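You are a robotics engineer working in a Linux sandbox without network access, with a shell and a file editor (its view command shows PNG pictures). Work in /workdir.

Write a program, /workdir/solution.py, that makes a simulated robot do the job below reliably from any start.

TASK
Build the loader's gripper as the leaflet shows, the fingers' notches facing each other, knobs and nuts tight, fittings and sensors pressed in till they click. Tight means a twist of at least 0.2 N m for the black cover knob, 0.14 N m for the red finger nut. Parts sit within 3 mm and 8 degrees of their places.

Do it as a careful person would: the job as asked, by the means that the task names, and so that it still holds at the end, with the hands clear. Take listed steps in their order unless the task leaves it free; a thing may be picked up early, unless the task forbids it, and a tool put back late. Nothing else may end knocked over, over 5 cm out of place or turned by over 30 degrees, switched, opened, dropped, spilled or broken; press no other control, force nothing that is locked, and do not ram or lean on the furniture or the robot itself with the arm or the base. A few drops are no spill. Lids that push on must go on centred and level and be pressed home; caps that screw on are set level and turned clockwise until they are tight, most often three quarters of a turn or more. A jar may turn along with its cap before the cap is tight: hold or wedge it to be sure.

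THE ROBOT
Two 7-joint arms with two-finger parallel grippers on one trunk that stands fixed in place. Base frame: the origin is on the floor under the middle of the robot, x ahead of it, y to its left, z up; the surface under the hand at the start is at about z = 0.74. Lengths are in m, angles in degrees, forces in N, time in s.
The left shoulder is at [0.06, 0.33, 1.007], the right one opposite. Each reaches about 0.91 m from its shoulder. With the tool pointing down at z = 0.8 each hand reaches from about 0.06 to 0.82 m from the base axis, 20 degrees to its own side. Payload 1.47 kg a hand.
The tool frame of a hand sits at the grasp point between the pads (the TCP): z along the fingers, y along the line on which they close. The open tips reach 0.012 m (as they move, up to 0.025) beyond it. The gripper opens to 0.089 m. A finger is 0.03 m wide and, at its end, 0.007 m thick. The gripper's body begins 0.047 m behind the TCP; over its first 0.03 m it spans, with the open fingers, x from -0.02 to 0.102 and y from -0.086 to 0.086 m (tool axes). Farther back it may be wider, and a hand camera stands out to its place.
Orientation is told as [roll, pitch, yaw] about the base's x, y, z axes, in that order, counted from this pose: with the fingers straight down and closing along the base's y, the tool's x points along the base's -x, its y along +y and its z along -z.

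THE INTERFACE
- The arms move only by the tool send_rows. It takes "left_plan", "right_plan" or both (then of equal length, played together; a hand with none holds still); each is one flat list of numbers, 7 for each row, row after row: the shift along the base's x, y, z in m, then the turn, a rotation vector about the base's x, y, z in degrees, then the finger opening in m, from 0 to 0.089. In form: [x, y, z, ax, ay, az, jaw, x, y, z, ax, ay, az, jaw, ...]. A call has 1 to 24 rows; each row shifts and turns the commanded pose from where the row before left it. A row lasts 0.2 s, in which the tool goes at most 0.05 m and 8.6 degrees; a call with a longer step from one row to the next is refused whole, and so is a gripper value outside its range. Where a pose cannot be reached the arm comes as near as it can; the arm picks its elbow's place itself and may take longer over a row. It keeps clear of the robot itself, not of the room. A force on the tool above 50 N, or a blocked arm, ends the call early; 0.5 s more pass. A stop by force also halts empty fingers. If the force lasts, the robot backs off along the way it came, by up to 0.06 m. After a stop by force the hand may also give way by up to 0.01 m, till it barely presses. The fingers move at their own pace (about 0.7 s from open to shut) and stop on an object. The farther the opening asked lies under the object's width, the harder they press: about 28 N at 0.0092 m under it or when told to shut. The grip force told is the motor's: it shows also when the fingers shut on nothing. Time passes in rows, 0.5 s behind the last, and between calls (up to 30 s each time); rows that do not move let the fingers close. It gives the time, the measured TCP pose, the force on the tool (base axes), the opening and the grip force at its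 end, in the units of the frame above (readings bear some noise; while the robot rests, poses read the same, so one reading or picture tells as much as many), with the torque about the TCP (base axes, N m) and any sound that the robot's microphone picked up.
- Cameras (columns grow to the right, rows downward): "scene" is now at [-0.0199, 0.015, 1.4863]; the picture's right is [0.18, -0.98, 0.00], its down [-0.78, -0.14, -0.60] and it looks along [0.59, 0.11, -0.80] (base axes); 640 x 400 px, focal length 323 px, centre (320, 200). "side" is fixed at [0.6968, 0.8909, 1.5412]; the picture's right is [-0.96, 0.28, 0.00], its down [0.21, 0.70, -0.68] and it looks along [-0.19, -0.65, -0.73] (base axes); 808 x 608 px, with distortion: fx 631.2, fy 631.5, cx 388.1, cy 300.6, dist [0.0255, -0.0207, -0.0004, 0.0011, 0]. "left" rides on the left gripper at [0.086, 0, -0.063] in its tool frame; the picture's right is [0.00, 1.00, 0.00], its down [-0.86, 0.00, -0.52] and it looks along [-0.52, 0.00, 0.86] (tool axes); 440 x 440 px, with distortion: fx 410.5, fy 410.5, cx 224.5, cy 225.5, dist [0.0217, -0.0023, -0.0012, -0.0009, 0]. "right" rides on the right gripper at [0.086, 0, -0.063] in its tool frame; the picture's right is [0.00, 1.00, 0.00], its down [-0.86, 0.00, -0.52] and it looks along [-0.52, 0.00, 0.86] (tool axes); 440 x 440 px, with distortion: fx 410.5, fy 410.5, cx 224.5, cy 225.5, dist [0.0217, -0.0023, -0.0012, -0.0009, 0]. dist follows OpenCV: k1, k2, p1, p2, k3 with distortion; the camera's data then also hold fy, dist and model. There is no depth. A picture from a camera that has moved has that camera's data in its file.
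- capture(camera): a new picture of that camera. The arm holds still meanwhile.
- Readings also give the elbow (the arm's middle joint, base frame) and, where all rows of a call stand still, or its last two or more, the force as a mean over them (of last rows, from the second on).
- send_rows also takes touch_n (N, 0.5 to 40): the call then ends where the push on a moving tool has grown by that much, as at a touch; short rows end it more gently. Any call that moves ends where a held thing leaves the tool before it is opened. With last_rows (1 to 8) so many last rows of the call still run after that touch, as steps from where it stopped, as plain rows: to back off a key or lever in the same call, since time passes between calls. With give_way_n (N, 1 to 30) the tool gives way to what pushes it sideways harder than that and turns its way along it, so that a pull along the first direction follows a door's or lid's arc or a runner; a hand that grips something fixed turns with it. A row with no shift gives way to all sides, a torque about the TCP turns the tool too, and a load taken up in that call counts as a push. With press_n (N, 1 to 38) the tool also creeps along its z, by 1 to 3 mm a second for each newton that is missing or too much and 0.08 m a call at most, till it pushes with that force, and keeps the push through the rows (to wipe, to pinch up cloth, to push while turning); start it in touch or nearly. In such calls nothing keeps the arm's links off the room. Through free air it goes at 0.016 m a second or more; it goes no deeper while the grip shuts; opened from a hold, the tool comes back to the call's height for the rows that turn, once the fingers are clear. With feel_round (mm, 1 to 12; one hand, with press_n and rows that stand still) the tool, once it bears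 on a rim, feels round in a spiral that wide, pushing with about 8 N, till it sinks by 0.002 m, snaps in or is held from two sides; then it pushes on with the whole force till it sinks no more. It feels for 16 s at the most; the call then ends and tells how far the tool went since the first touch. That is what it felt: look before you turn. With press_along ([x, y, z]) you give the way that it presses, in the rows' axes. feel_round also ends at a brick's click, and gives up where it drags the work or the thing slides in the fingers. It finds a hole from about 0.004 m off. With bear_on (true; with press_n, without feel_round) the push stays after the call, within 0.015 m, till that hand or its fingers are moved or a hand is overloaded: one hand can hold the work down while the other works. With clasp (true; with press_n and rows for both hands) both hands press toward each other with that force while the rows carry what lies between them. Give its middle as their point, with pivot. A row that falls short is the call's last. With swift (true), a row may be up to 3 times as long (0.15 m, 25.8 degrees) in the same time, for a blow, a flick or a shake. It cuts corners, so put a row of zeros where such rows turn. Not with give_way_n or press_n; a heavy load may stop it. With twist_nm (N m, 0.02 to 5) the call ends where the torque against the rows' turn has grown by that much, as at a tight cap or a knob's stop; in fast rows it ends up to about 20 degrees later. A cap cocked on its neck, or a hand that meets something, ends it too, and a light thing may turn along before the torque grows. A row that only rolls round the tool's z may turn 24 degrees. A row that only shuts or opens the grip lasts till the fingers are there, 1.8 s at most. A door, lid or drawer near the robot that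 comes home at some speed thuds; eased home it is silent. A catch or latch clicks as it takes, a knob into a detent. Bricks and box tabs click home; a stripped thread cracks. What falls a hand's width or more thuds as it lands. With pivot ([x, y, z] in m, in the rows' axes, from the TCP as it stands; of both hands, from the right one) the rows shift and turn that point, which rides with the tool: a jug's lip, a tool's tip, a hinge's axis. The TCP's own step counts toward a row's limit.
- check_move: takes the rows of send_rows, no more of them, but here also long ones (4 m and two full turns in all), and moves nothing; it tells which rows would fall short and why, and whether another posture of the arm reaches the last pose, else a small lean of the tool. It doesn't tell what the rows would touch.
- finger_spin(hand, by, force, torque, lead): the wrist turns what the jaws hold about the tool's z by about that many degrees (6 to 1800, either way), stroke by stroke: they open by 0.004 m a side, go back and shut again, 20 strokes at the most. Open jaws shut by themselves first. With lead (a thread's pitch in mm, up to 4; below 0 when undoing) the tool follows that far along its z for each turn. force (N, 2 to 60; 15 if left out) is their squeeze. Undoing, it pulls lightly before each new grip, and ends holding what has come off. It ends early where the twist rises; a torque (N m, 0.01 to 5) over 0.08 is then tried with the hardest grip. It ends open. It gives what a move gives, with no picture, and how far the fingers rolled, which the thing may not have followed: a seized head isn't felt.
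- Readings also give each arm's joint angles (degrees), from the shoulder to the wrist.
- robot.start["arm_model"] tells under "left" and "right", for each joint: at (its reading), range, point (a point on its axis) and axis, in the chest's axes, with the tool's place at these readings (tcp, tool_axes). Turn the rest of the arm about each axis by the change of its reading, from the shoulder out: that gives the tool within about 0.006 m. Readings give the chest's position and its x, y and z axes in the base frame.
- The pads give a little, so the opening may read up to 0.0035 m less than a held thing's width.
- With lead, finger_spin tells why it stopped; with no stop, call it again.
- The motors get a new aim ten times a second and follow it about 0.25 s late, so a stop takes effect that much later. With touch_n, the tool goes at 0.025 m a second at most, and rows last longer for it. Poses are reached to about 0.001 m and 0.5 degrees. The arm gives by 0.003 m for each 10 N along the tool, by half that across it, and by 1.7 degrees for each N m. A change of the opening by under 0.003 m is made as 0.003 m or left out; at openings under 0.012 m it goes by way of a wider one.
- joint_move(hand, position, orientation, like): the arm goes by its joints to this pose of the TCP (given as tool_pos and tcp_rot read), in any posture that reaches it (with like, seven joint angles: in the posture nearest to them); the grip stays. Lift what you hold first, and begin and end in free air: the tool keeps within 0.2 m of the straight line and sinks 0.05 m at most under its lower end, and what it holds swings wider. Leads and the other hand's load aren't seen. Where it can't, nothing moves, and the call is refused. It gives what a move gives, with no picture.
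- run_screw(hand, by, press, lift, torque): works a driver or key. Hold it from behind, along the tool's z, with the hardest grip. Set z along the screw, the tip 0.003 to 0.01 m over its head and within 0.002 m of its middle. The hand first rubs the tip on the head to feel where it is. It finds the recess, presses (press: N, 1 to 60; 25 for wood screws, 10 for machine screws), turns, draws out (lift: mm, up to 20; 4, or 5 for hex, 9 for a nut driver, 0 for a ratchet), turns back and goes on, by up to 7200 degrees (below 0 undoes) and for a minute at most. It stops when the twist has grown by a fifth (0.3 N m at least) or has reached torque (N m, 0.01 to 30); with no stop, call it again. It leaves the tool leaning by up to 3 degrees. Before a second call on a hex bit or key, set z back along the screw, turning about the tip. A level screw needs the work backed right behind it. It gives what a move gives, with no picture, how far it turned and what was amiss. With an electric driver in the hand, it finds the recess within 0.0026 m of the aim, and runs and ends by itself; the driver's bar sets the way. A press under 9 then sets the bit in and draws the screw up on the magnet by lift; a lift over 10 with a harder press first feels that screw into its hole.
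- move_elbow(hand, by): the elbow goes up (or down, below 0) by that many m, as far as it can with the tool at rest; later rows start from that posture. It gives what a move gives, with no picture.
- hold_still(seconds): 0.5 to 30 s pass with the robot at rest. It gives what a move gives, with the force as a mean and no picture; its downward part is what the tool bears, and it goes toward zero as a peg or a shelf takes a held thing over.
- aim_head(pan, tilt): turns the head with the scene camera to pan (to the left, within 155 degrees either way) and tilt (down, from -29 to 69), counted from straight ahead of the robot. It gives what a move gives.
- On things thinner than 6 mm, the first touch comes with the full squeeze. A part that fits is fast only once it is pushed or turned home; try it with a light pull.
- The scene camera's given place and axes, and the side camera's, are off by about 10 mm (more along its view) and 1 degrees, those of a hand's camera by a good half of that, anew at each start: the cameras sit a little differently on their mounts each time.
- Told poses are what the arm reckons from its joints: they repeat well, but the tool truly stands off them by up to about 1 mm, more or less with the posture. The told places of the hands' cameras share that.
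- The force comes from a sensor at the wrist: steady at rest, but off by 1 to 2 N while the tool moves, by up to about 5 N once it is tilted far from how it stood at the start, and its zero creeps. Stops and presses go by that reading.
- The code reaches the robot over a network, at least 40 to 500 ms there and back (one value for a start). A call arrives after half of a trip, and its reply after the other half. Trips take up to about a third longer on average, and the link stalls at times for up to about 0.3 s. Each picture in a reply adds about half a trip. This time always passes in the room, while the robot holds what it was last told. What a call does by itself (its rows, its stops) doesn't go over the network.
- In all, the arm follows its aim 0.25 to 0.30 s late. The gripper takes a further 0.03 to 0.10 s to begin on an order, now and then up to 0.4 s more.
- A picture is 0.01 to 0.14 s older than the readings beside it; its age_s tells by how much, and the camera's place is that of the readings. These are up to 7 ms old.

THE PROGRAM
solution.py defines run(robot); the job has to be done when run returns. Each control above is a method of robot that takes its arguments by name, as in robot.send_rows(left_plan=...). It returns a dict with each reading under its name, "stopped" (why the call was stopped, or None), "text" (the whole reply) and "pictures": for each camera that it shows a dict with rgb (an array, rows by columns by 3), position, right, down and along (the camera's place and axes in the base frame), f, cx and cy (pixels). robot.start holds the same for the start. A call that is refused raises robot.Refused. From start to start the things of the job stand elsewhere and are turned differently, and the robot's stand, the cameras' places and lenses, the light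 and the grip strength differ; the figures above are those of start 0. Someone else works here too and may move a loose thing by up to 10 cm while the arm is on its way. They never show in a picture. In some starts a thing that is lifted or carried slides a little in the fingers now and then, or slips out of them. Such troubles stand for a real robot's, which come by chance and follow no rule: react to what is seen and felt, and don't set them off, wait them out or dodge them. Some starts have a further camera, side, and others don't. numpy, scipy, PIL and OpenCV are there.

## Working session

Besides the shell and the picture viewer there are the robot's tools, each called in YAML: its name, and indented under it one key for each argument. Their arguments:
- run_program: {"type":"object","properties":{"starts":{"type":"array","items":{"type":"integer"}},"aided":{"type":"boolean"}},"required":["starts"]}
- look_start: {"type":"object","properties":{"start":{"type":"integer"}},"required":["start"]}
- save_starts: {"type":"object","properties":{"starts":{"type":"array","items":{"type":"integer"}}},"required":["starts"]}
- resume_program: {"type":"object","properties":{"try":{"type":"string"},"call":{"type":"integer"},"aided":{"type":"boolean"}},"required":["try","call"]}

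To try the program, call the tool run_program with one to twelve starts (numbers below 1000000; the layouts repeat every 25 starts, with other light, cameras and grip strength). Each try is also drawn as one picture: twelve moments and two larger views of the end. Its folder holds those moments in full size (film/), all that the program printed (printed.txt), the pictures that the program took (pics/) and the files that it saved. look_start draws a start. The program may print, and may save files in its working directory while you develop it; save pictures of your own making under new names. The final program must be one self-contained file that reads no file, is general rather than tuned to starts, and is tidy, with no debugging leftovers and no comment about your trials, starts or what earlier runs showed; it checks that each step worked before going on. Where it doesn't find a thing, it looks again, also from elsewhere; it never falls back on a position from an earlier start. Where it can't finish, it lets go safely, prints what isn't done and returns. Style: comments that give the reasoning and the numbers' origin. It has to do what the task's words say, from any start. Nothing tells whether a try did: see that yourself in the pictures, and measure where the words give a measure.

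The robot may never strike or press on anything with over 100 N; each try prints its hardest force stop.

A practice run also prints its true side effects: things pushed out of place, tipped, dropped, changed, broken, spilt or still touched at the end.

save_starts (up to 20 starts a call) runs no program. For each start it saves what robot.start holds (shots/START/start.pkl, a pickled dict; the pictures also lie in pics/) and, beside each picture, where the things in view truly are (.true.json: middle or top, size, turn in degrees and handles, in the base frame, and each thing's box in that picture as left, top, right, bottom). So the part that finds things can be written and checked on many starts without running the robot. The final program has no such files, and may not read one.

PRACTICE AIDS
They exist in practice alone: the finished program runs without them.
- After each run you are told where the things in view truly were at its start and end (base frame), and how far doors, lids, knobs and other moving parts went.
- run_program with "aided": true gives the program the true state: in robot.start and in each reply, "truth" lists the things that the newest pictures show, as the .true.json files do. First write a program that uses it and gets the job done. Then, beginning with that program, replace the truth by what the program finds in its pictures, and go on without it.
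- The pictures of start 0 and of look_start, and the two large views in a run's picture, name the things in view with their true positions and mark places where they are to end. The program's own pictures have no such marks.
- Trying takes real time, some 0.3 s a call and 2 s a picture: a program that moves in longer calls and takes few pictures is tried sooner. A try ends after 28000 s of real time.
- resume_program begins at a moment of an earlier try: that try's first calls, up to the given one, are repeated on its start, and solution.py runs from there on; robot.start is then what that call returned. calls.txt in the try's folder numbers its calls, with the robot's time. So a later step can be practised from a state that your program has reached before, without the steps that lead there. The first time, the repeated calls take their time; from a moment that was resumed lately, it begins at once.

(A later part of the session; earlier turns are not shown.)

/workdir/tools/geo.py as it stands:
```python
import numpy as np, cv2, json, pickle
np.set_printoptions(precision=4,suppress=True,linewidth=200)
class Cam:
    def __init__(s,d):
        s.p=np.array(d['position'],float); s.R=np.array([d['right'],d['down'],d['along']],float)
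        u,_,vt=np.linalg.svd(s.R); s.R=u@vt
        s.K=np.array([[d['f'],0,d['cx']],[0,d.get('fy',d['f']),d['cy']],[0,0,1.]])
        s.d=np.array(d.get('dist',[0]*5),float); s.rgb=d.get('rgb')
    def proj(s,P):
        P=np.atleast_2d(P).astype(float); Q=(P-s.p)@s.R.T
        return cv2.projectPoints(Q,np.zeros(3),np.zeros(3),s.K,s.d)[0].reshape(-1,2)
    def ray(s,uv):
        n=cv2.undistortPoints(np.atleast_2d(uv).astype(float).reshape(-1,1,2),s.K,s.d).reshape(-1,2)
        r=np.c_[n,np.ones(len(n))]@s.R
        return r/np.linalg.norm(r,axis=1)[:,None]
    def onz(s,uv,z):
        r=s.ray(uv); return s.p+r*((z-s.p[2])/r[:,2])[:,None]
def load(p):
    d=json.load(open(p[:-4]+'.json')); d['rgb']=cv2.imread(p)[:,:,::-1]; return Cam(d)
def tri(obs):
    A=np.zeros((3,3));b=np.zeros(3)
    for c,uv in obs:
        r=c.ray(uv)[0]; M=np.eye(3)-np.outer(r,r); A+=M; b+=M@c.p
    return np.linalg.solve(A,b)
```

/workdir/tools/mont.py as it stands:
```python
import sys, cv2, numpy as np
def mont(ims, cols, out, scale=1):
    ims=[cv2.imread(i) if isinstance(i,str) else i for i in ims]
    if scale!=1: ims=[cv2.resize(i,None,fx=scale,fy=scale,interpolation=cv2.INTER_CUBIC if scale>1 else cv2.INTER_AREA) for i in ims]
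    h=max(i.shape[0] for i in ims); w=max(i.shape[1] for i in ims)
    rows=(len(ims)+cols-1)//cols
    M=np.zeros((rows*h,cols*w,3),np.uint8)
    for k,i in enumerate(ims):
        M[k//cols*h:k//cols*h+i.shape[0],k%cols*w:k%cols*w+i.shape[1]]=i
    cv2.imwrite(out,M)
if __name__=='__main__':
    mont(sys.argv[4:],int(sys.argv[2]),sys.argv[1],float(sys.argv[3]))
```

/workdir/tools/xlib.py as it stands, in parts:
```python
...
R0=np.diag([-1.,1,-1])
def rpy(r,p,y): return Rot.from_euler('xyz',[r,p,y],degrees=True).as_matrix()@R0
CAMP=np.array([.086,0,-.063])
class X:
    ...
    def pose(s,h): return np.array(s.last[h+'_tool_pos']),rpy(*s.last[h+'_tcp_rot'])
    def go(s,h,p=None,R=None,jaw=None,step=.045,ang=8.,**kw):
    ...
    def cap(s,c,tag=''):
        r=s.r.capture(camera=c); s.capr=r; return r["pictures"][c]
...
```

```bash
cd /workdir; cat > tools/kin0.py <<'E'
def rotv(ax,a):
    K=np.array([[0,-ax[2],ax[1]],[ax[2],0,-ax[0]],[-ax[1],ax[0],0]]); return np.eye(3)+np.sin(a)*K+(1-np.cos(a))*K@K
class Kin:
    def __init__(s,start,h):
        m=start['arm_model'][h]; C=np.array(start['chest axes']).T; c=np.array(start['chest position'])
        s.at=np.radians(m['at']); s.lim=np.radians(m['range']); s.pt=np.array(m['point'])@C.T+c; s.ax=np.array(m['axis'])@C.T
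        s.ax/=np.linalg.norm(s.ax,axis=1)[:,None]
        s.tcp=C@m['tcp']+c; s.Rt=C@np.array(m['tool_axes']).T; s.sg=1 if h=='right' else -1
    def fk(s,q):
        R=np.eye(3);t=np.zeros(3);A=[];P=[]
        for i in range(7):
            A.append(R@s.ax[i]);P.append(R@s.pt[i]+t)
            Q=rotv(s.ax[i],q[i]-s.at[i]); t=t+R@(s.pt[i]-Q@s.pt[i]); R=R@Q
        return R@s.tcp+t,R@s.Rt,np.array(A),np.array(P)
    def ik(s,p,R,q0,n=80):
        q=np.array(q0,float); q0=q.copy()
        for it in range(n):
            a,B,A,P=s.fk(q); e=np.r_[p-a,.3*Rot.from_matrix(R@B.T).as_rotvec()]
            J=np.r_[np.cross(A,a-P).T,.3*A.T]; Ji=J.T@np.linalg.inv(J@J.T+1e-4*np.eye(6))
            z=np.zeros(7); z[2]=-q[2]*.3*(it<n-15)
            d=Ji@e+(np.eye(7)-Ji@J)@z; d*=min(1,.3/np.abs(d).max()); q=np.clip(q+d,s.lim[:,0]+.03,s.lim[:,1]-.03)
        return q,np.linalg.norm(e)
    def best(s,p,R):
        az=np.arctan2(p[1]-s.pt[0][1],p[0]-s.pt[0][0]); o=[]
        for j7 in(-2.2,0,2.2):
            q,e=s.ik(p,R,[s.sg*az,.3,0,1.6,0,1.2,j7]); o.append((max(e,.001)+1e-5*np.abs(q[[2,4]]).sum(),q))
        return min(o,key=lambda t:t[0])
def to_rpy(R): return Rot.from_matrix(R@R0).as_euler('xyz',degrees=True)
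def jlook(x,h,target,dist,pitch,yaw):
    R=rpy(0,pitch,yaw); al=R@np.array([-.517,0,.856]); p=np.array(target)-al*dist-R@CAMP
    return jgo(x,h,p,R) and x.cap(h)
def jgo(x,h,p,R):
    e,q=Kin(x.r.start,h).best(np.array(p),R)
    if e>.003: print('noik',p,to_rpy(R),e); return False
    try: x.last=x.r.joint_move(hand=h,position=[float(v) for v in p],orientation=[float(v) for v in to_rpy(R)],like=[float(v) for v in np.degrees(q)])
    except x.r.Refused as E: print('refused',E); return False
    p1,R1=x.pose(h)
    print(h,'jm',np.round(p,3),'err',((p1-p)*1000).round(1),Rot.from_matrix(R1@R.T).as_rotvec(degrees=True).round(1),'t',x.last['t'],np.degrees(q).round(),x.last[h+'_joint angles'],x.last['stopped'])
    return True
E
cat > /tmp/t.py <<'E'
exec(open('tools/xlib.py').read()); exec(open('tools/kin0.py').read())
d0=pickle.load(open('shots/0/start.pkl','rb'))
for h in('left','right'):
    k=Kin(d0,h)
    for s in range(1,6):
        d=pickle.load(open(f'shots/{s}/start.pkl','rb'))
        p,R,_,_=k.fk(np.radians(d['arm_model'][h]['at'])); print(h,d[h+'_joint angles'],(p-d[h+'_tool_pos'])*1000,to_rpy(R))
    print(k.fk(np.zeros(7)))
k=Kin(d0,'right')
for tilt in (0,10,20,30,40,50,60,70):
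    for r in np.arange(.92,.6,-.005):
        q,e=k.ik(np.array([.06+r,-.33,.752]),rpy(0,tilt,180),[0,.8,0,2,0,1,0],40)
        if e<.0005: print(tilt,r,np.degrees(q).round()); break
E
python3 /tmp/t.py
```

```text
left [38.5, -15.7, -1.8, 114.8, -0.5, 80.9, -143.1] [-0.1022 -0.3756  0.3265] [-0.0378 -0.0042  0.0489]
left [40.5, -11.5, -13.1, 114.8, -2.7, 76.5, -151.7] [ 0.0978 -0.3824  0.2841] [-0.0108 -0.0008 -0.027 ]
left [50.8, -17.2, -12.8, 112.8, -3.7, 83.9, -140.9] [-0.0559 -0.4584  0.0239] [-0.0933 -0.0592  0.1064]
left [42.1, -14.0, -4.0, 116.8, -1.0, 77.1, -141.5] [-0.1266 -0.2483  0.1576] [ 0.0054 -0.0207  0.0307]
left [40.0, -11.8, -1.0, 112.6, -0.2, 79.2, -140.9] [ 0.0331 -0.5019  0.3437] [-0.0346 -0.0382  0.0201]
(array([-0.0411,  0.33  ,  1.8896]), array([[-1.    , -0.0001, -0.0001],
       [ 0.0001, -1.    ,  0.    ],
       [-0.0001,  0.    ,  1.    ]]), array([[ 0.    ,  0.    , -1.    ],
       [ 0.    ,  1.    ,  0.    ],
       [ 0.0001, -0.    , -1.    ],
       [ 0.0001,  1.    , -0.    ],
       [ 0.    , -0.0001, -1.    ],
       [ 0.0002,  1.    , -0.0001],
       [ 0.0001, -0.    , -1.    ]]), array([[ 0.06  ,  0.3299,  1.0072],
       [ 0.06  ,  0.3299,  1.0072],
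       [ 0.06  ,  0.3299,  1.3002],
       [ 0.1124,  0.3299,  1.3002],
       [ 0.0348,  0.33  ,  1.6428],
       [ 0.0348,  0.33  ,  1.6428],
       [-0.0411,  0.33  ,  1.7398]]))
right [82.4, -27.8, -47.2, 114.5, -20.1, 85.5, -139.6] [-0.1246 -0.1013  0.2021] [-0.0328 -0.0215  0.0474]
right [86.5, -21.0, -51.5, 114.2, -16.6, 79.6, -140.0] [ 0.1452 -0.1345  0.305 ] [ 0.0299 -0.1025 -0.0394]
right [75.1, -41.6, -39.8, 117.6, -25.4, 95.9, -139.7] [-0.2116 -0.3176  0.1575] [-0.0094 -0.1107 -0.0596]
right [88.9, -45.2, -51.3, 110.8, -34.1, 99.5, -138.7] [-0.2768 -0.295   0.1832] [ 0.0102  0.0004 -0.0247]
right [72.6, -45.8, -40.9, 127.1, -28.0, 90.6, -139.0] [-0.2169 -0.0556  0.1375] [ 0.0239 -0.0087  0.0744]
(array([-0.0411, -0.3303,  1.8896]), array([[-1.    ,  0.    , -0.0001],
       [-0.    , -1.    , -0.0002],
       [-0.0001, -0.0002,  1.    ]]), array([[ 0.    ,  0.    ,  1.    ],
       [ 0.    ,  1.    ,  0.    ],
       [-0.    , -0.    ,  1.    ],
       [ 0.0001,  1.    ,  0.0001],
       [-0.0001, -0.0001,  1.    ],
       [ 0.    ,  1.    ,  0.0002],
       [-0.0001, -0.0002,  1.    ]]), array([[ 0.06  , -0.3301,  1.0072],
       [ 0.06  , -0.3301,  1.0072],
       [ 0.06  , -0.3301,  1.3002],
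       [ 0.1125, -0.3301,  1.3003],
       [ 0.035 , -0.3302,  1.6428],
       [ 0.035 , -0.3302,  1.6428],
       [-0.0411, -0.3302,  1.7398]]))
0 0.7249999999999999 [ 0. 81.  0. 23. -0. 76.  0.]
10 0.7649999999999999 [ 0. 78.  0. 30. -0. 62.  0.]
20 0.7999999999999999 [ 0. 78.  0. 34. -0. 48.  0.]
30 0.83 [ 0. 81.  0. 34. -0. 35.  0.]
40 0.855 [ 0. 88.  0. 27. -0. 25.  0.]
50 0.865 [ 0. 88. -0. 34. -0.  8.  0.]
60 0.87 [ 0. 98. -0. 23. -0. -0.  0.]
70 0.86 [  0. 102.  -0.  23.   0. -15.  -0.]
```

```bash
cd /workdir; cat > tools/e2.py <<'E'
def view(x,h,t,dist,pitch,yaw):
    R=rpy(0,pitch,yaw); al=R@np.array([-.517,0,.856]); p=np.array(t)-al*dist-R@CAMP
    p0,Ra=x.pose(h)
    if p0[2]<.87: x.go(h,[p0[0],p0[1],.89])
    if jgo(x,h,[p[0],p[1],max(p[2],.89)],R):
        if p[2]<.89: x.go(h,p,R)
        x.cap(h); print('PIC',h,t,pitch,yaw)
def run(robot):
    x=X(robot); t0=time.time()
    jgo(x,'right',[.4,-.4,1.0],rpy(0,0,180))
    for p,y in((31,180),(0,180),(0,120),(0,60),(0,-60),(0,-120)):
        view(x,'left',[.6,.15,.77],.28,p,y)
    for t in ([.6,.09,.77],[.6,.21,.77]):
        view(x,'left',t,.17,31,180); view(x,'left',t,.17,0,90)
    for t,d in (([.422,.56,.76],.16),([.39,.195,.75],.15),([.432,.309,.75],.14),([.467,.173,.75],.135)):
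        for p,y in((31,190),(0,105),(-25,105),(-25,-75),(-10,30)):
            view(x,'left',t,d,p,y)
    for p,y in((31,100),(0,100),(-25,60),(-25,-30)):
        view(x,'left',[.666,.477,.755],.25,p,y)
    for p,y in((31,180),(10,90),(10,-90)):
        view(x,'left',[.695,.313,.75],.145,p,y)
        view(x,'left',[.708,.131,.75],.16,p+10,y if y==180 else y*1.4)
    for p,y in((31,190),(0,105),(-25,105),(-25,-45)):
        view(x,'right',[.547,-.16,.75],.135,p,y)
    for p,y in((31,190),(0,105),(-10,-45)):
        view(x,'right',[.665,-.135,.75],.22,p,y)
    x.cap('side');x.cap('scene')
    print(time.time()-t0)
E
cat tools/xlib.py tools/kin0.py tools/e2.py > solution.py
```

```text
(no output)
```

run_program:
  starts: [0]

```text
start 0: the program ran to its end; ended at 262 s after 165 calls; force stops 0; side effects: none; picture: runs/005_start0/film.png
truly, at the start (base frame, m): brass pinion middle [0.397, 0.164, 0.754], turned -151.0 degrees; slotted cover middle [0.666, 0.477, 0.757], turned -81.0 degrees; rack slide middle [0.422, 0.56, 0.767], turned 14.0 degrees; blue riser block middle [0.708, 0.131, 0.746], turned 164.0 degrees; notched finger middle [0.432, 0.309, 0.747], turned 8.0 degrees; rack slide middle [0.554, 0.594, 0.767], turned -180.0 degrees; blue riser block middle [0.842, -0.212, 0.746], turned -115.0 degrees; notched finger middle [0.551, -0.307, 0.747], turned -112.0 degrees; black cover knob middle [0.413, 0.458, 0.748], turned -86.0 degrees; red finger nut middle [0.365, -0.057, 0.748], turned 44.0 degrees; brass air fitting middle [0.695, 0.313, 0.748], turned 27.0 degrees; orange jaw sensor middle [0.467, 0.173, 0.748], turned 57.0 degrees; black cover knob middle [0.383, 0.226, 0.748], turned -36.0 degrees; red finger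 nut middle [0.547, -0.16, 0.748], turned 23.0 degrees; brass air fitting middle [0.757, 0.082, 0.748], turned -164.0 degrees; orange jaw sensor middle [0.591, -0.047, 0.748], turned -92.0 degrees
truly, at the end (base frame, m): brass pinion middle [0.397, 0.164, 0.754], turned -151.0 degrees; slotted cover middle [0.666, 0.477, 0.757], turned -81.0 degrees; rack slide middle [0.422, 0.56, 0.767], turned 14.0 degrees; blue riser block middle [0.708, 0.131, 0.746], turned 164.0 degrees; notched finger middle [0.432, 0.309, 0.747], turned 8.0 degrees; rack slide middle [0.554, 0.594, 0.767], turned -180.0 degrees; blue riser block middle [0.842, -0.212, 0.746], turned -115.0 degrees; notched finger middle [0.551, -0.307, 0.747], turned -112.0 degrees; black cover knob middle [0.413, 0.458, 0.748], turned -86.0 degrees; red finger nut middle [0.365, -0.057, 0.748], turned 44.0 degrees; brass air fitting middle [0.695, 0.313, 0.748], turned 27.0 degrees; orange jaw sensor middle [0.467, 0.173, 0.748], turned 57.0 degrees; black cover knob middle [0.383, 0.226, 0.748], turned -36.0 degrees; red finger nut middle [0.547, -0.16, 0.748], turned 23.0 degrees; brass air fitting middle [0.757, 0.082, 0.748], turned -164.0 degrees; orange jaw sensor middle [0.591, -0.047, 0.748], turned -92.0 degrees
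0.6] [-0.3  0.3 -0.2] t 228.7 [18.3, -4.5, -1.4, 148.4, -34.7, 6.6, 40.3] []
right jm [ 0.543 -0.144  0.89 ] err [ 0.2  0.2 -0.3] [ 0.  -0.1  0.1] t 231.0 [ 21.  14.   0. 113.  -0.  53.  96.] [20.6, 13.7, 0.6, 113.1, -0.2, 53.2, 96.1] None
right go [ 0.5428 -0.1443  0.8026] err [-0.8058 -0.3528  0.54  ] [ 0.  -0.1 -0. ] t 232.3 [20.7, 22.0, 0.4, 117.4, -0.3, 40.6, 96.2] []
PIC right [0.547, -0.16, 0.75] 0 105
right go [ 0.542  -0.1447  0.89  ] err [ 0.  -0.2 -0.7] [-0.   0.1  0. ] t 234.0 [20.7, 13.6, 0.3, 113.3, -0.1, 53.1, 96.1] []
right jm [ 0.549 -0.167  0.89 ] err [ 0.4 -0.2  0.1] [ 0.1 -0.1 -0.1] t 235.6 [  9.  16.   0. 112.  30.  59.  67.] [6.9, 15.4, 2.2, 112.5, 29.1, 58.2, 67.1] None
right go [ 0.5489 -0.1673  0.8045] err [-0.1479 -0.1303  0.2159] [-0.2  0.2  0.1] t 237.0 [7.0, 24.2, 3.2, 115.0, 32.2, 48.2, 61.6] []
PIC right [0.547, -0.16, 0.75] -25 105
right go [ 0.5488 -0.1674  0.89  ] err [-0.4  0.7  0. ] [-0.1 -0.2 -0.1] t 238.8 [7.3, 15.5, 2.0, 112.4, 28.6, 58.4, 67.7] []
right jm [ 0.542 -0.155  0.89 ] err [-0.3  0.3 -0.3] [-0.1  0.1 -0.1] t 242.9 [ 28.   9.  -0. 122. -34.  46. -83.] [24.5, 9.6, 3.6, 122.1, -34.9, 46.4, -82.9] None
right go [ 0.5417 -0.1547  0.8045] err [-0.1782 -0.4218  0.0159] [-0.1 -0.1  0.3] t 244.2 [28.7, 19.3, -2.4, 124.3, -42.1, 35.4, -74.2] []
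PIC right [0.547, -0.16, 0.75] -25 -45
right go [ 0.5415 -0.1551  0.89  ] err [0.3 0.4 0.9] [ 0.1 -0.1  0. ] t 246.1 [27.4, 9.2, 0.4, 122.4, -34.5, 45.7, -83.6] []
right jm [ 0.625 -0.142  0.89 ] err [ 0.  -0.1  0.3] [ 0.  -0.  -0.1] t 249.3 [ 17.  15.  -0. 125. -21.  10.  27.] [19.6, 14.8, -2.2, 124.7, -19.8, 10.3, 26.3] None
right go [ 0.6249 -0.1421  0.8717] err [ 0.2474 -0.0209 -0.0074] [-0.1 -0.  -0.1] t 250.3 [20.8, 17.1, -3.9, 125.1, -21.7, 7.6, 28.2] []
PIC right [0.665, -0.135, 0.75] 31 190
right jm [ 0.672 -0.162  0.89 ] err [-0.3  0.2  0. ] [-0.2  0.1 -0. ] t 253.1 [15. 36. -0. 79. -0. 65. 90.] [16.0, 36.4, -0.8, 78.6, 0.2, 65.2, 90.3] None
right go [ 0.6722 -0.1618  0.8753] err [ 0.3204  0.1948 -0.22  ] [ 0.4 -0.3 -0.1] t 254.1 [15.7, 36.9, -0.6, 80.4, 0.7, 62.3, 90.0] []
PIC right [0.665, -0.135, 0.75] 0 105
right jm [ 0.63 -0.1   0.89] err [-0.2 -0.4 -0.2] [0.1 0.  0.2] t 259.4 [  25.   29.   -0.   91.  -11.   57. -104.] [25.1, 29.2, -0.3, 91.3, -11.0, 56.4, -104.5] None
right go [ 0.6303 -0.1003  0.8686] err [0.2049 0.1951 1.3009] [ 0.1 -0.1  0.1] t 260.4 [25.1, 30.6, -0.3, 92.6, -11.4, 53.7, -103.8] []
PIC right [0.665, -0.135, 0.75] -10 -45
146.43529272079468
```

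```bash
cd /workdir; grep -v "go \[" runs/005_start0/printed.txt | cut -c1-220 | head -50
```

```text
right jm [ 0.4 -0.4  1. ] err [-0.3 -0.2  0.2] [ 0.2 -0.2  0.1] t 3.6 [-12. -25.   0. 136.  -0.  69. -12.] [-10.9, -25.3, -0.7, 135.8, -0.1, 69.3, -11.6] None
left jm [0.559 0.15  0.952] err [0.  0.3 0.1] [ 0.1 -0.2  0.2] t 8.3 [ 21.  -2.  -0. 133. -29.  22.  46.] [26.2, -2.4, -5.1, 133.4, -30.3, 22.3, 46.5] None
PIC left [0.6, 0.15, 0.77] 31 180
left jm [0.659 0.15  0.947] err [ 0.  -0.1 -0.5] [-0.  -0.2 -0.1] t 10.9 [17. 32. -0. 76. -0. 72. 17.] [16.3, 31.8, 0.6, 76.8, -0.3, 71.2, 16.9] None
PIC left [0.6, 0.15, 0.77] 0 180
left jm [0.629 0.099 0.947] err [-0.4 -0.  -0.4] [ 0.   0.  -0.2] t 13.5 [ 22.  29.   0.  80.  -0.  70. -38.] [22.1, 29.4, 0.0, 80.4, 0.0, 70.2, -38.1] None
PIC left [0.6, 0.15, 0.77] 0 120
left jm [0.571 0.099 0.947] err [ 0.1 -0.2  0. ] [-0.  -0.1  0.1] t 16.1 [ 24.  18.  -0.  97.  -0.  65. -96.] [24.3, 18.1, 0.0, 97.1, 0.0, 64.6, -95.5] None
PIC left [0.6, 0.15, 0.77] 0 60
left jm [0.571 0.201 0.947] err [ 0.2  0.3 -0.2] [-0.1 -0.1 -0. ] t 22.1 [ 14.  12.  -0. 106.  -0.  62. 134.] [16.3, 11.7, -2.3, 105.9, 0.6, 62.3, 133.7] None
PIC left [0.6, 0.15, 0.77] 0 -60
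left jm [0.629 0.201 0.947] err [ 0.2 -0.1 -0.6] [ 0.   0.2 -0. ] t 24.9 [13. 23. -0. 90. -0. 67. 73.] [12.4, 23.1, 0.5, 89.9, -0.2, 67.3, 72.9] None
PIC left [0.6, 0.15, 0.77] 0 -120
left jm [0.559 0.09  0.89 ] err [ 0.3  0.1 -0.1] [ 0.2 -0.2  0.1] t 27.3 [ 26.   9.   0. 129. -45.  19.  66.] [25.6, 9.2, 0.8, 128.7, -45.4, 19.2, 66.6] None
PIC left [0.6, 0.09, 0.77] 31 180
left jm [0.6   0.088 0.89 ] err [0.  0.1 0.2] [-0.1 -0.1 -0.1] t 34.2 [ 24.  27.  -0.  93.  -0.  60. -66.] [23.0, 27.2, 1.4, 93.2, -0.7, 59.5, -65.6] None
PIC left [0.6, 0.09, 0.77] 0 90
left jm [0.559 0.21  0.89 ] err [0.2 0.2 0.1] [-0.1 -0.1  0.1] t 40.3 [ 11.   2.  -0. 140. -38.   9.  47.] [14.9, 2.0, -3.9, 140.2, -37.8, 9.0, 47.2] None
PIC left [0.6, 0.21, 0.77] 31 180
left jm [0.6   0.208 0.89 ] err [ 0.  -0.4  0.3] [0.1 0.  0.1] t 46.6 [ 13.  20.  -0. 104.  -0.  56. -77.] [11.5, 20.2, 1.5, 103.7, -0.7, 56.1, -76.6] None
PIC left [0.6, 0.21, 0.77] 0 90
left jm [0.382 0.553 0.89 ] err [ 0.9 -0.5  0.4] [0.  0.2 0.1] t 52.2 [-35. -21.  -0. 161.  48.  17. -68.] [-33.0, -20.8, -1.4, 160.9, 46.0, 16.3, -66.3] None
PIC left [0.422, 0.56, 0.76] 31 190
left jm [0.421 0.563 0.89 ] err [-0.1  0.6  0.4] [-0.1  0.1 -0. ] t 58.1 [ -33.   -2.   -0.  132.   -0.   49. -108.] [-26.3, -1.6, -6.7, 132.2, -0.2, 49.6, -107.8] None
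PIC left [0.422, 0.56, 0.76] 0 105
left jm [0.429 0.533 0.89 ] err [-0.1  0.3  0.2] [-0.  -0.   0.1] t 62.8 [-18.  -3.   0. 137. -33.  50. -71.] [-20.1, -3.3, 1.9, 136.5, -33.1, 50.4, -70.8] None
PIC left [0.422, 0.56, 0.76] -25 105
left jm [0.415 0.587 0.89 ] err [0.  0.5 0.2] [-0.1 -0.   0.1] t 69.4 [-46.   9.   0. 120.  23.  67.  47.] [-41.7, 9.0, -4.7, 119.4, 23.9, 67.2, 46.2] None
PIC left [0.422, 0.56, 0.76] -25 -75
noik [np.float64(0.41367502787877897), np.float64(0.555193575104817), 0.89] [  0. -10.  30.] 0.011659517342772922
left jm [0.35  0.188 0.89 ] err [-0.3  0.3 -0.1] [-0.  0. -0.] t 75.1 [ 34. -37.   0. 170. -44.  31.  79.] [35.0, -37.2, -1.4, 170.4, -45.2, 31.4, 79.8] None
PIC left [0.39, 0.195, 0.75] 31 190
left jm [0.388 0.203 0.89 ] err [ 0.1  0.  -0.2] [0.1 0.1 0. ] t 82.2 [ 21. -17.   0. 148.  -0.  49. -54.] [22.1, -16.6, -1.0, 147.6, -0.3, 49.2, -53.6] None
PIC left [0.39, 0.195, 0.75] 0 105
left jm [0.395 0.176 0.89 ] err [ 0.1  0.5 -0.1] [ 0.2 -0.   0.1] t 86.6 [ 34.   1.  -0. 128. -17.  71. -32.] [24.8, 1.3, 9.5, 128.2, -17.3, 70.9, -32.0] None
PIC left [0.39, 0.195, 0.75] -25 105
left jm [0.385 0.214 0.89 ] err [-0.3  0.3  0. ] [-0.  -0.2  0.1] t 92.8 [  9. -24.  -0. 158.  36.  41.  88.] [7.7, -24.5, 1.6, 158.2, 36.8, 41.3, 87.3] None
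PIC left [0.39, 0.195, 0.75] -25 -75
left jm [0.387 0.193 0.89 ] err [-0.1  0.2 -0.2] [ 0.2  0.1 -0.1] t 100.7 [  26.  -20.    0.  152.  -12.   43. -115.] [27.0, -19.8, -0.5, 152.0, -12.6, 43.1, -114.7] None
PIC left [0.39, 0.195, 0.75] -10 30
left jm [0.392 0.302 0.89 ] err [0.1 0.5 0. ] [-0.1 -0.2  0.1] t 107.9 [  3. -38.   1. 175. -28.  14.  39.] [2.6, -38.7, 2.0, 175.8, -26.2, 13.9, 38.5] None
PIC left [0.432, 0.309, 0.75] 31 190
left jm [0.428 0.322 0.89 ] err [0.3 0.1 0.3] [-0.  -0.2  0.2] t 116.0 [  1. -13.   0. 145.  -0.  49. -74.] [2.1, -13.4, -0.9, 144.6, -0.2, 48.6, -73.4] None
PIC left [0.432, 0.309, 0.75] 0 105
left jm [0.435 0.298 0.89 ] err [-0.1  0.3  0. ] [-0.  -0.   0.1] t 120.6 [ 17.  -2.   0. 133. -23.  65. -45.] [5.8, -2.1, 10.7, 132.9, -23.1, 64.7, -45.7] None
PIC left [0.432, 0.309, 0.75] -25 105
left jm [0.429 0.32  0.89 ] err [-0.3  0.  -0.5] [-0.   0.1  0.2] t 126.8 [-10. -14.  -0. 147.  34.  49.  72.] [-10.4, -13.7, -0.1, 147.4, 33.6, 49.5, 71.8] None
PIC left [0.432, 0.309, 0.75] -25 -75
left jm [0.435 0.311 0.89 ] err [-0.1  0.2  0. ] [0.1 0.2 0. ] t 135.0 [   5.  -17.    0.  151.   -9.   39. -138.] [8.7, -17.1, -3.5, 150.4, -10.9, 39.2, -136.6] None
PIC left [0.432, 0.309, 0.75] -10 30
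```

```bash
cd /workdir; F=($(ls runs/005_start0/pics/*_left.png runs/005_start0/pics/*_right.png | tail -n +3)); echo ${#F[@]}; for i in ${!F[@]}; do echo -n "$i:$(basename ${F[$i]} .png) "; done; python3 - "${F[@]}" <<'E'
import sys,cv2
sys.path.insert(0,'tools')
from mont import mont
F=sys.argv[1:]
def c(f,r,k): return cv2.resize(cv2.imread(f)[225-r:225+r,225-r:225+r],None,fx=k,fy=k,interpolation=cv2.INTER_CUBIC)
mont([c(f,180,2.2) for f in F[10:14]],2,'v/a.png')
mont([c(f,110,1.7) for f in F[14:29]],5,'v/b.png')
E
```

```text
46
0:004_left 1:006_left 2:009_left 3:011_left 4:014_left 5:016_left 6:020_left 7:025_left 8:030_left 9:035_left 10:040_left 11:045_left 12:050_left 13:055_left 14:060_left 15:065_left 16:070_left 17:075_left 18:080_left 19:085_left 20:090_left 21:094_left 22:099_left 23:104_left 24:109_left 25:114_left 26:118_left 27:123_left 28:128_left 29:131_left 30:133_left 31:137_left 32:140_left 33:144_left 34:148_left 35:153_left 36:157_left 37:162_left 38:166_left 39:169_right 40:174_right 41:178_right 42:183_right 43:187_right 44:190_right 45:194_right 
```

View /workdir/v/a.png

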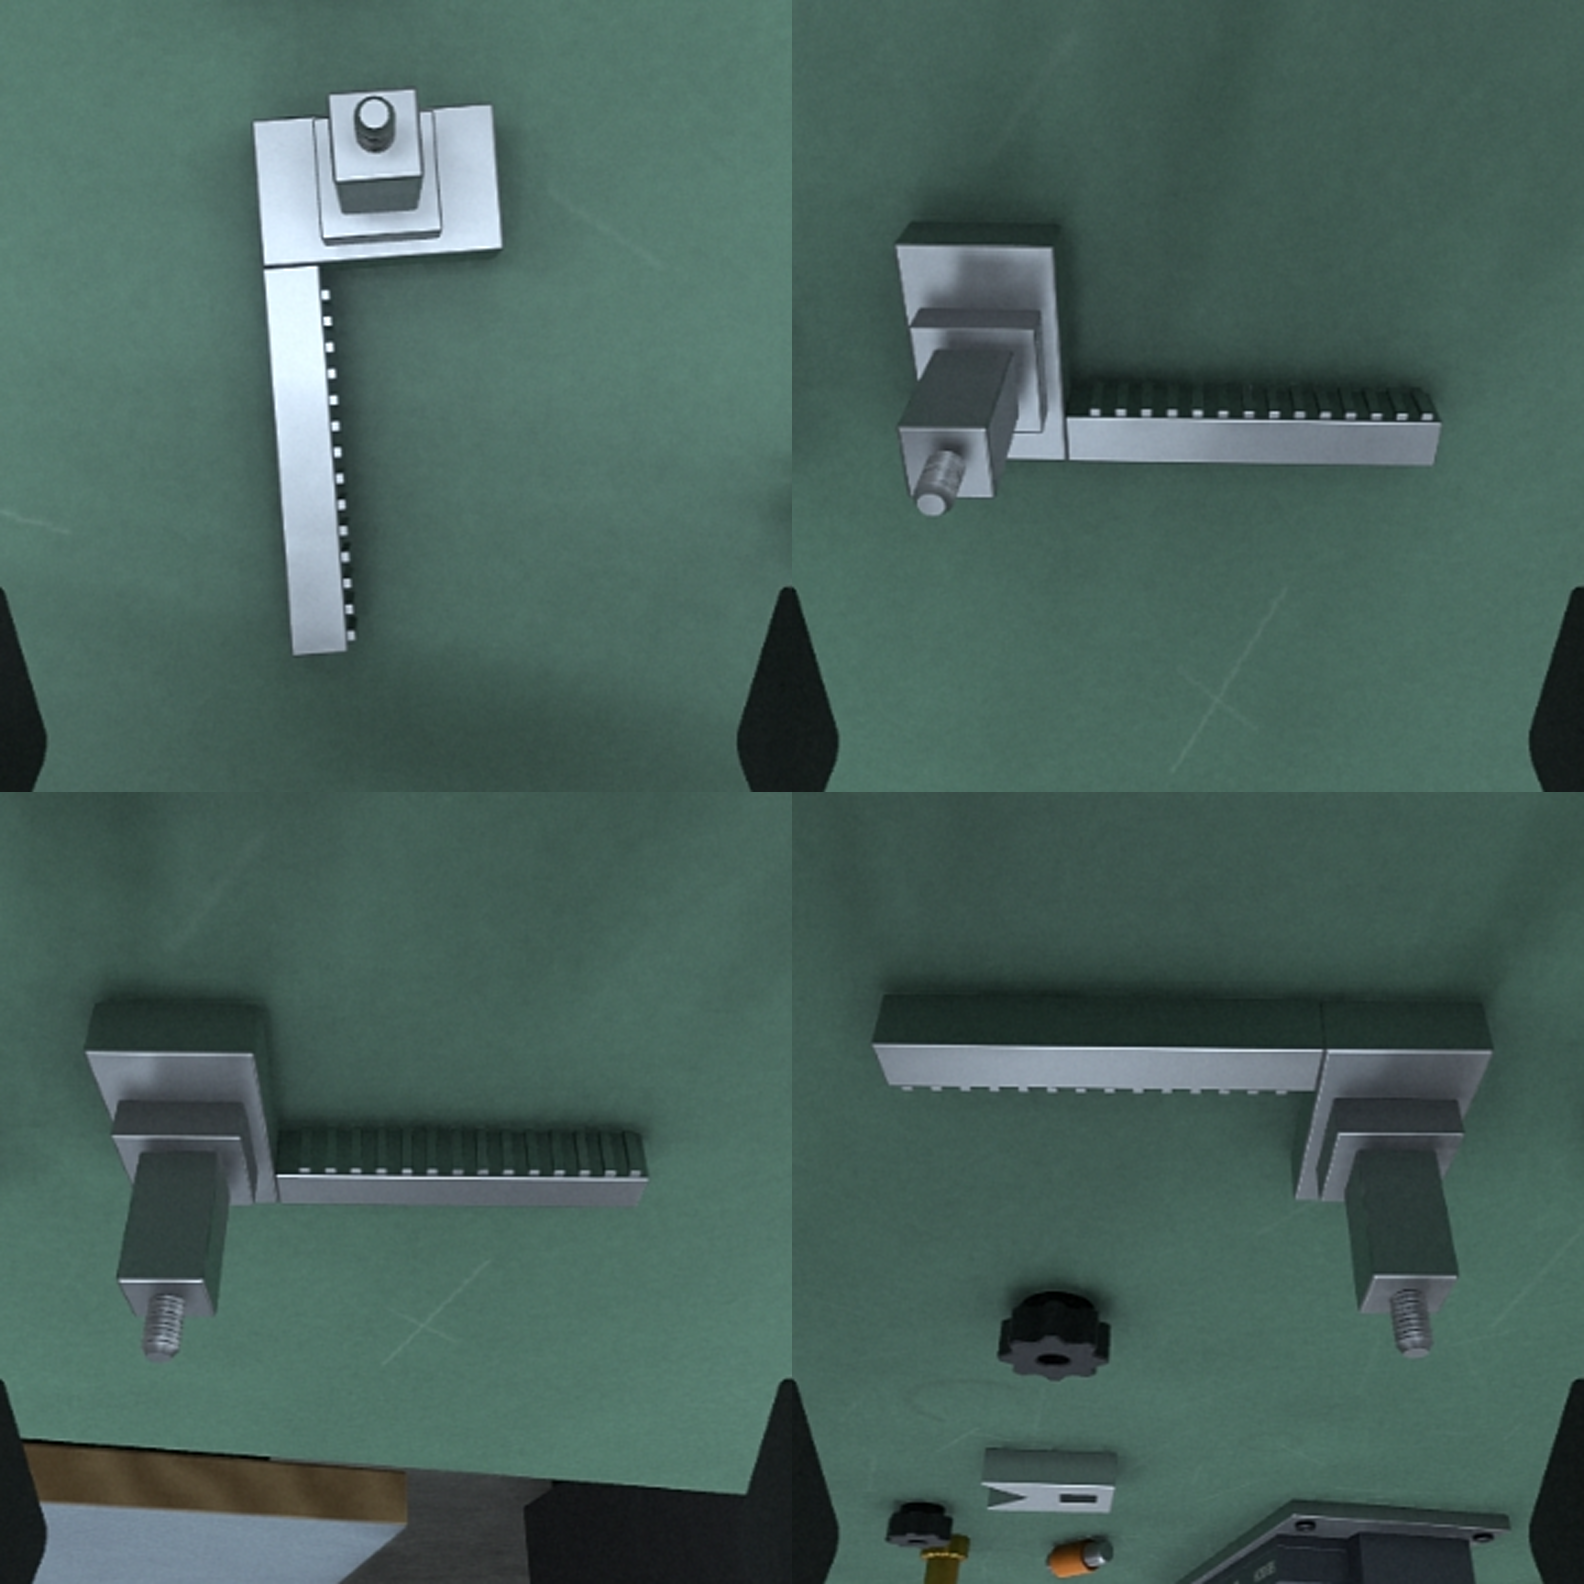

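View /workdir/v/b.png

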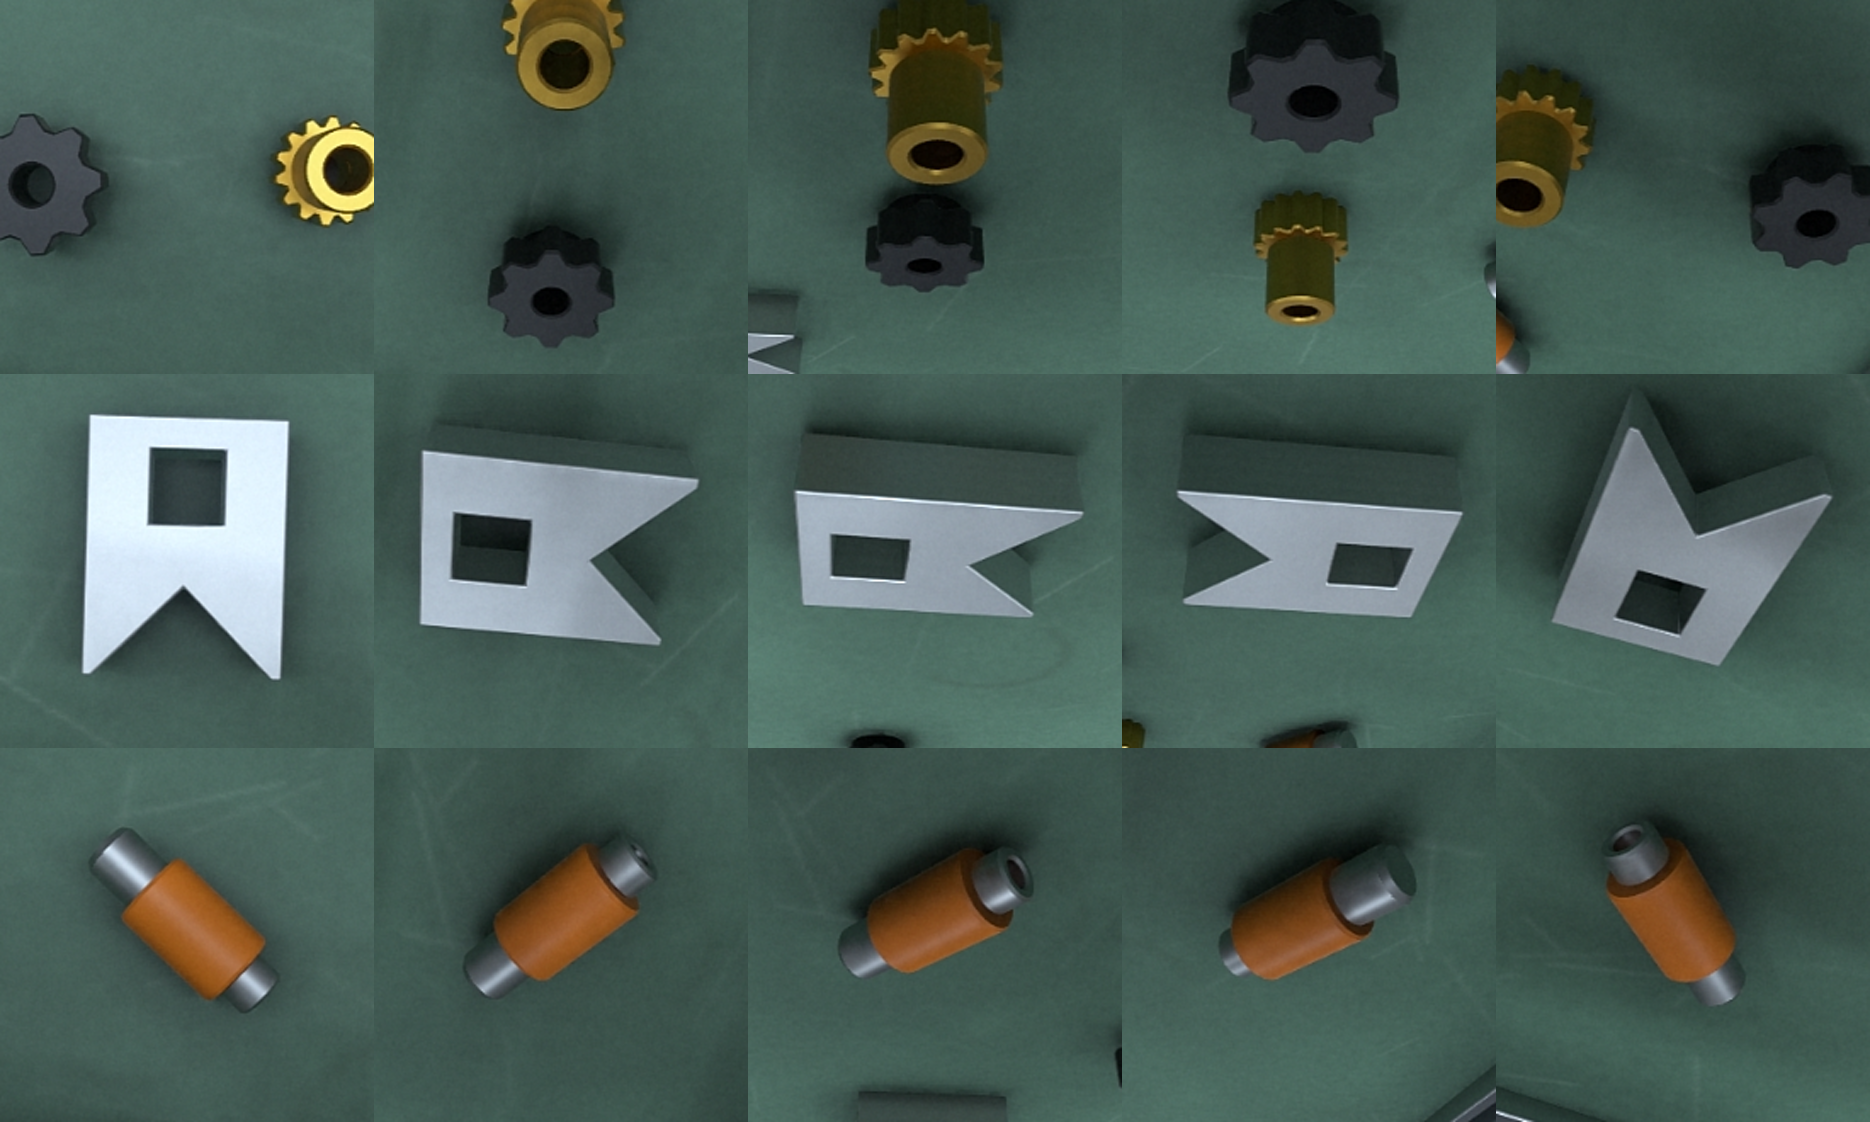

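```bash
cd /workdir; F=($(ls runs/005_start0/pics/*_left.png runs/005_start0/pics/*_right.png | tail -n +3)); python3 - "${F[@]}" <<'E'
import sys,cv2
sys.path.insert(0,'tools')
from mont import mont
F=sys.argv[1:]
def c(f,r,k): return cv2.resize(cv2.imread(f)[220-r:220+r,220-r:220+r],None,fx=k,fy=k,interpolation=cv2.INTER_CUBIC)
mont([c(f,220,1.) for f in F[29:33]+F[43:46]]+[c(F[39],73,3),c(F[41],73,3),c(F[33],73,3),c(F[35],73,3),c(F[36],73,3)],4,'v/a.png')
E
```

```text
(no output)
```

View /workdir/v/a.png

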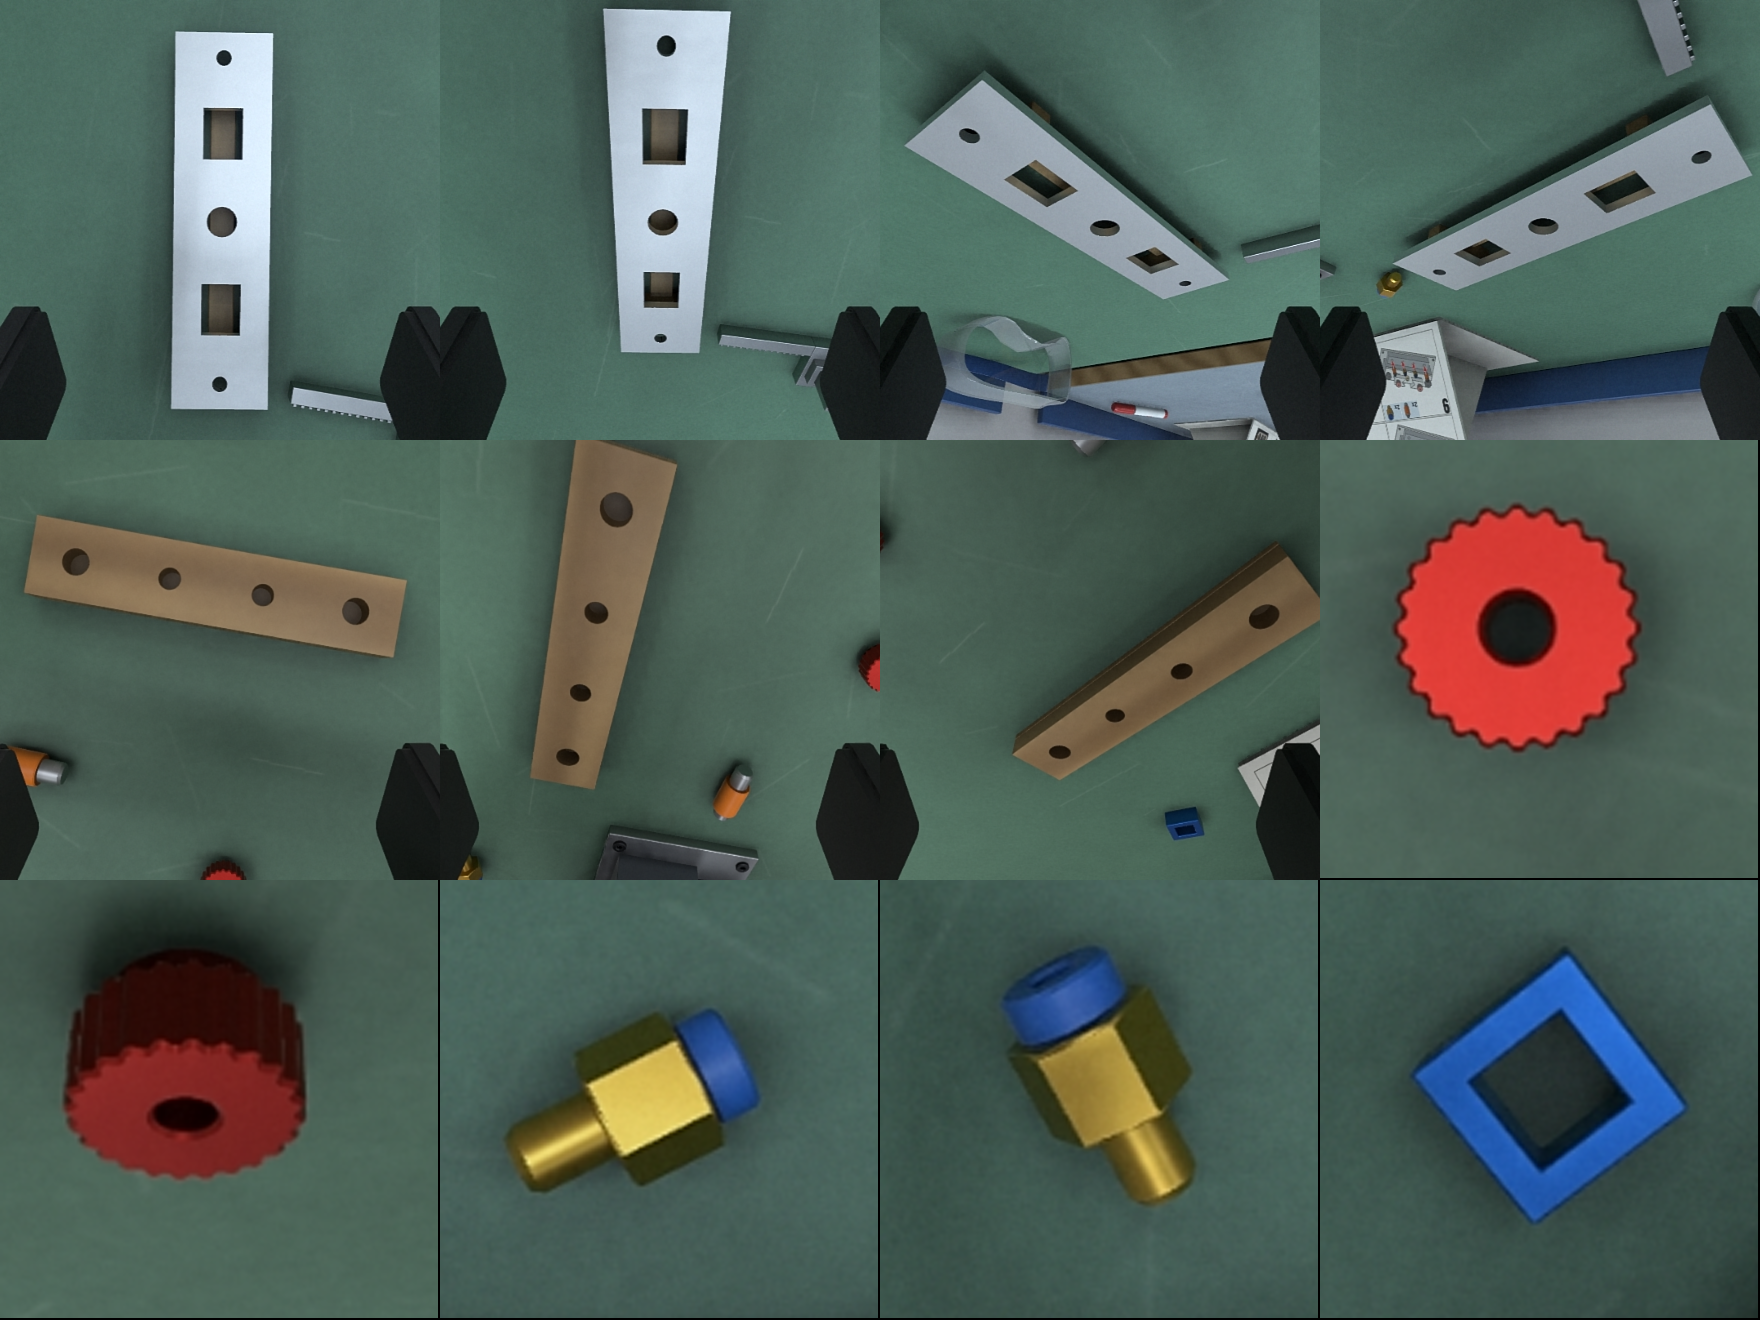

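```bash
cd /workdir; cat > /tmp/t.py <<'E'
import sys; sys.path.insert(0,'tools')
from geo import *
from scipy.optimize import least_squares
from scipy.spatial.transform import Rotation as Rot
C=[load('runs/004_start0/pics/%03d_left.png'%n) for n in (33,36,38,41,43)]
off=[(0,0),(572,0),(1144,0),(0,572),(572,572)]
O={ 'h1':[(139,224),(698,234),(1402,121),(164,923),(696,818)],
'h2':[(241,222),(808,235),(1460,220),(213,857),(808,818)],
'h3':[(340,221),(912,235),(1505,297),(268,782),(914,818)],
'h4':[(442,220),(1019,235),(1546,366),(336,688),(1024,817)],
'pin':[(292,326),(860,349),(1397,330),(321,899),(862,925)],
'st1':[(88,331),(661,354),(1267,165),(217,1019),(671,931)],
'st2':[(497,326),(1056,353),(1487,457),(468,744),(1051,929)],
'p1':[(153,279),(719,300),(1359,183),None,(722,882)],
'p2':[(431,277),(1000,300),(1499,394),(374,756),(1000,882)],
'p3':[(429,365),(991,372),(1427,421),(451,808),(990,936)],
'p4':[(156,369),(730,372),(1276,231),(282,989),(736,936)],
'b1':[(63,266),(624,286),(1308,81),(163,994),(627,872)],
'b2':[(521,261),(1092,286),(1542,436),(429,656),(1093,872)],
'b3':[(520,374),(1069,380),(1458,470),(535,739),(1066,944)],
'b4':[(70,380),(650,381),(1197,152),(249,1036),(663,944)],
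'm1':[(100,192),(652,202),(1412,55),(124,937),(645,790)],
'm2':[(482,188),(1066,202),None,(333,629),(1075,790)],
'pl1':[(51,186),(596,177),None,(103,942),(583,753)],
'pl2':[(531,181),(1121,178),(1603,389),None,(1137,753)],
'pl3':[None,None,(1537,412),(552,692),None],
's1':[(67,203),(617,196),(1374,4),(120,941),(607,772)],
's2':[(514,197),(1099,197),(1584,386),(373,574),(1111,771)],
}
import copy
def cams(x):
    o=[]
    for c in C:
        d=copy.copy(c); d.p=c.p+c.R.T@x[:3]; d.R=Rot.from_rotvec(x[3:6]).as_matrix().T@c.R; o.append(d)
    return o
def res(x,show=False):
    cs=cams(x); r=[];P={}
    for k,v in O.items():
        ob=[(c,(np.array(u)-o+.5)/1.3-.5) for c,u,o in zip(cs,v,off) if u]
        P[k]=tri(ob); e=np.array([c.proj(P[k])[0]-u for c,u in ob]); r+=list(e.ravel())
    if show:
        for k in P: print(k,((P[k]-[*P['pin'][:2],.74])*1000).round(1))
        print(P['pin'])
    return np.array(r)
s=least_squares(res,np.zeros(6),loss='soft_l1',x_scale=.01); print(s.x,np.std(s.fun)); res(s.x,1)
E
python3 /tmp/t.py
```

```text
[ 0.0008  0.0019 -0.0302 -0.0098  0.0016 -0.0114] 4.46606715575279
h1 [-54.5 -88.6  30.7]
h2 [-55.  -29.1  30.9]
h3 [-55.2  27.7  30. ]
h4 [-55.7  86.9  29.7]
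pin [ 0.   0.  60.1]
st1 [   1.  -107.7   65. ]
st2 [ -0.5 107.9  63.5]
p1 [-24.5 -76.9  49.8]
p2 [-25.6  76.3  49.7]
p3 [25.1 78.  48.5]
p4 [ 26.7 -76.9  49.2]
b1 [ -31.3 -126.4   48.5]
b2 [-34.2 124.7  48.6]
b3 [ 29.5 126.5  50.6]
b4 [  33.5 -125.3   49.8]
m1 [ -72.3 -110.7   30.9]
m2 [-73.9 108.1  29.7]
pl1 [ -76.8 -148.7    5.6]
pl2 [-79.1 146.5   4.9]
pl3 [ -6.5 137.3  35.7]
s1 [ -67.2 -137.7    9.4]
s2 [-69.1 135.4   7.4]
[0.6222 0.1502 0.8001]
```

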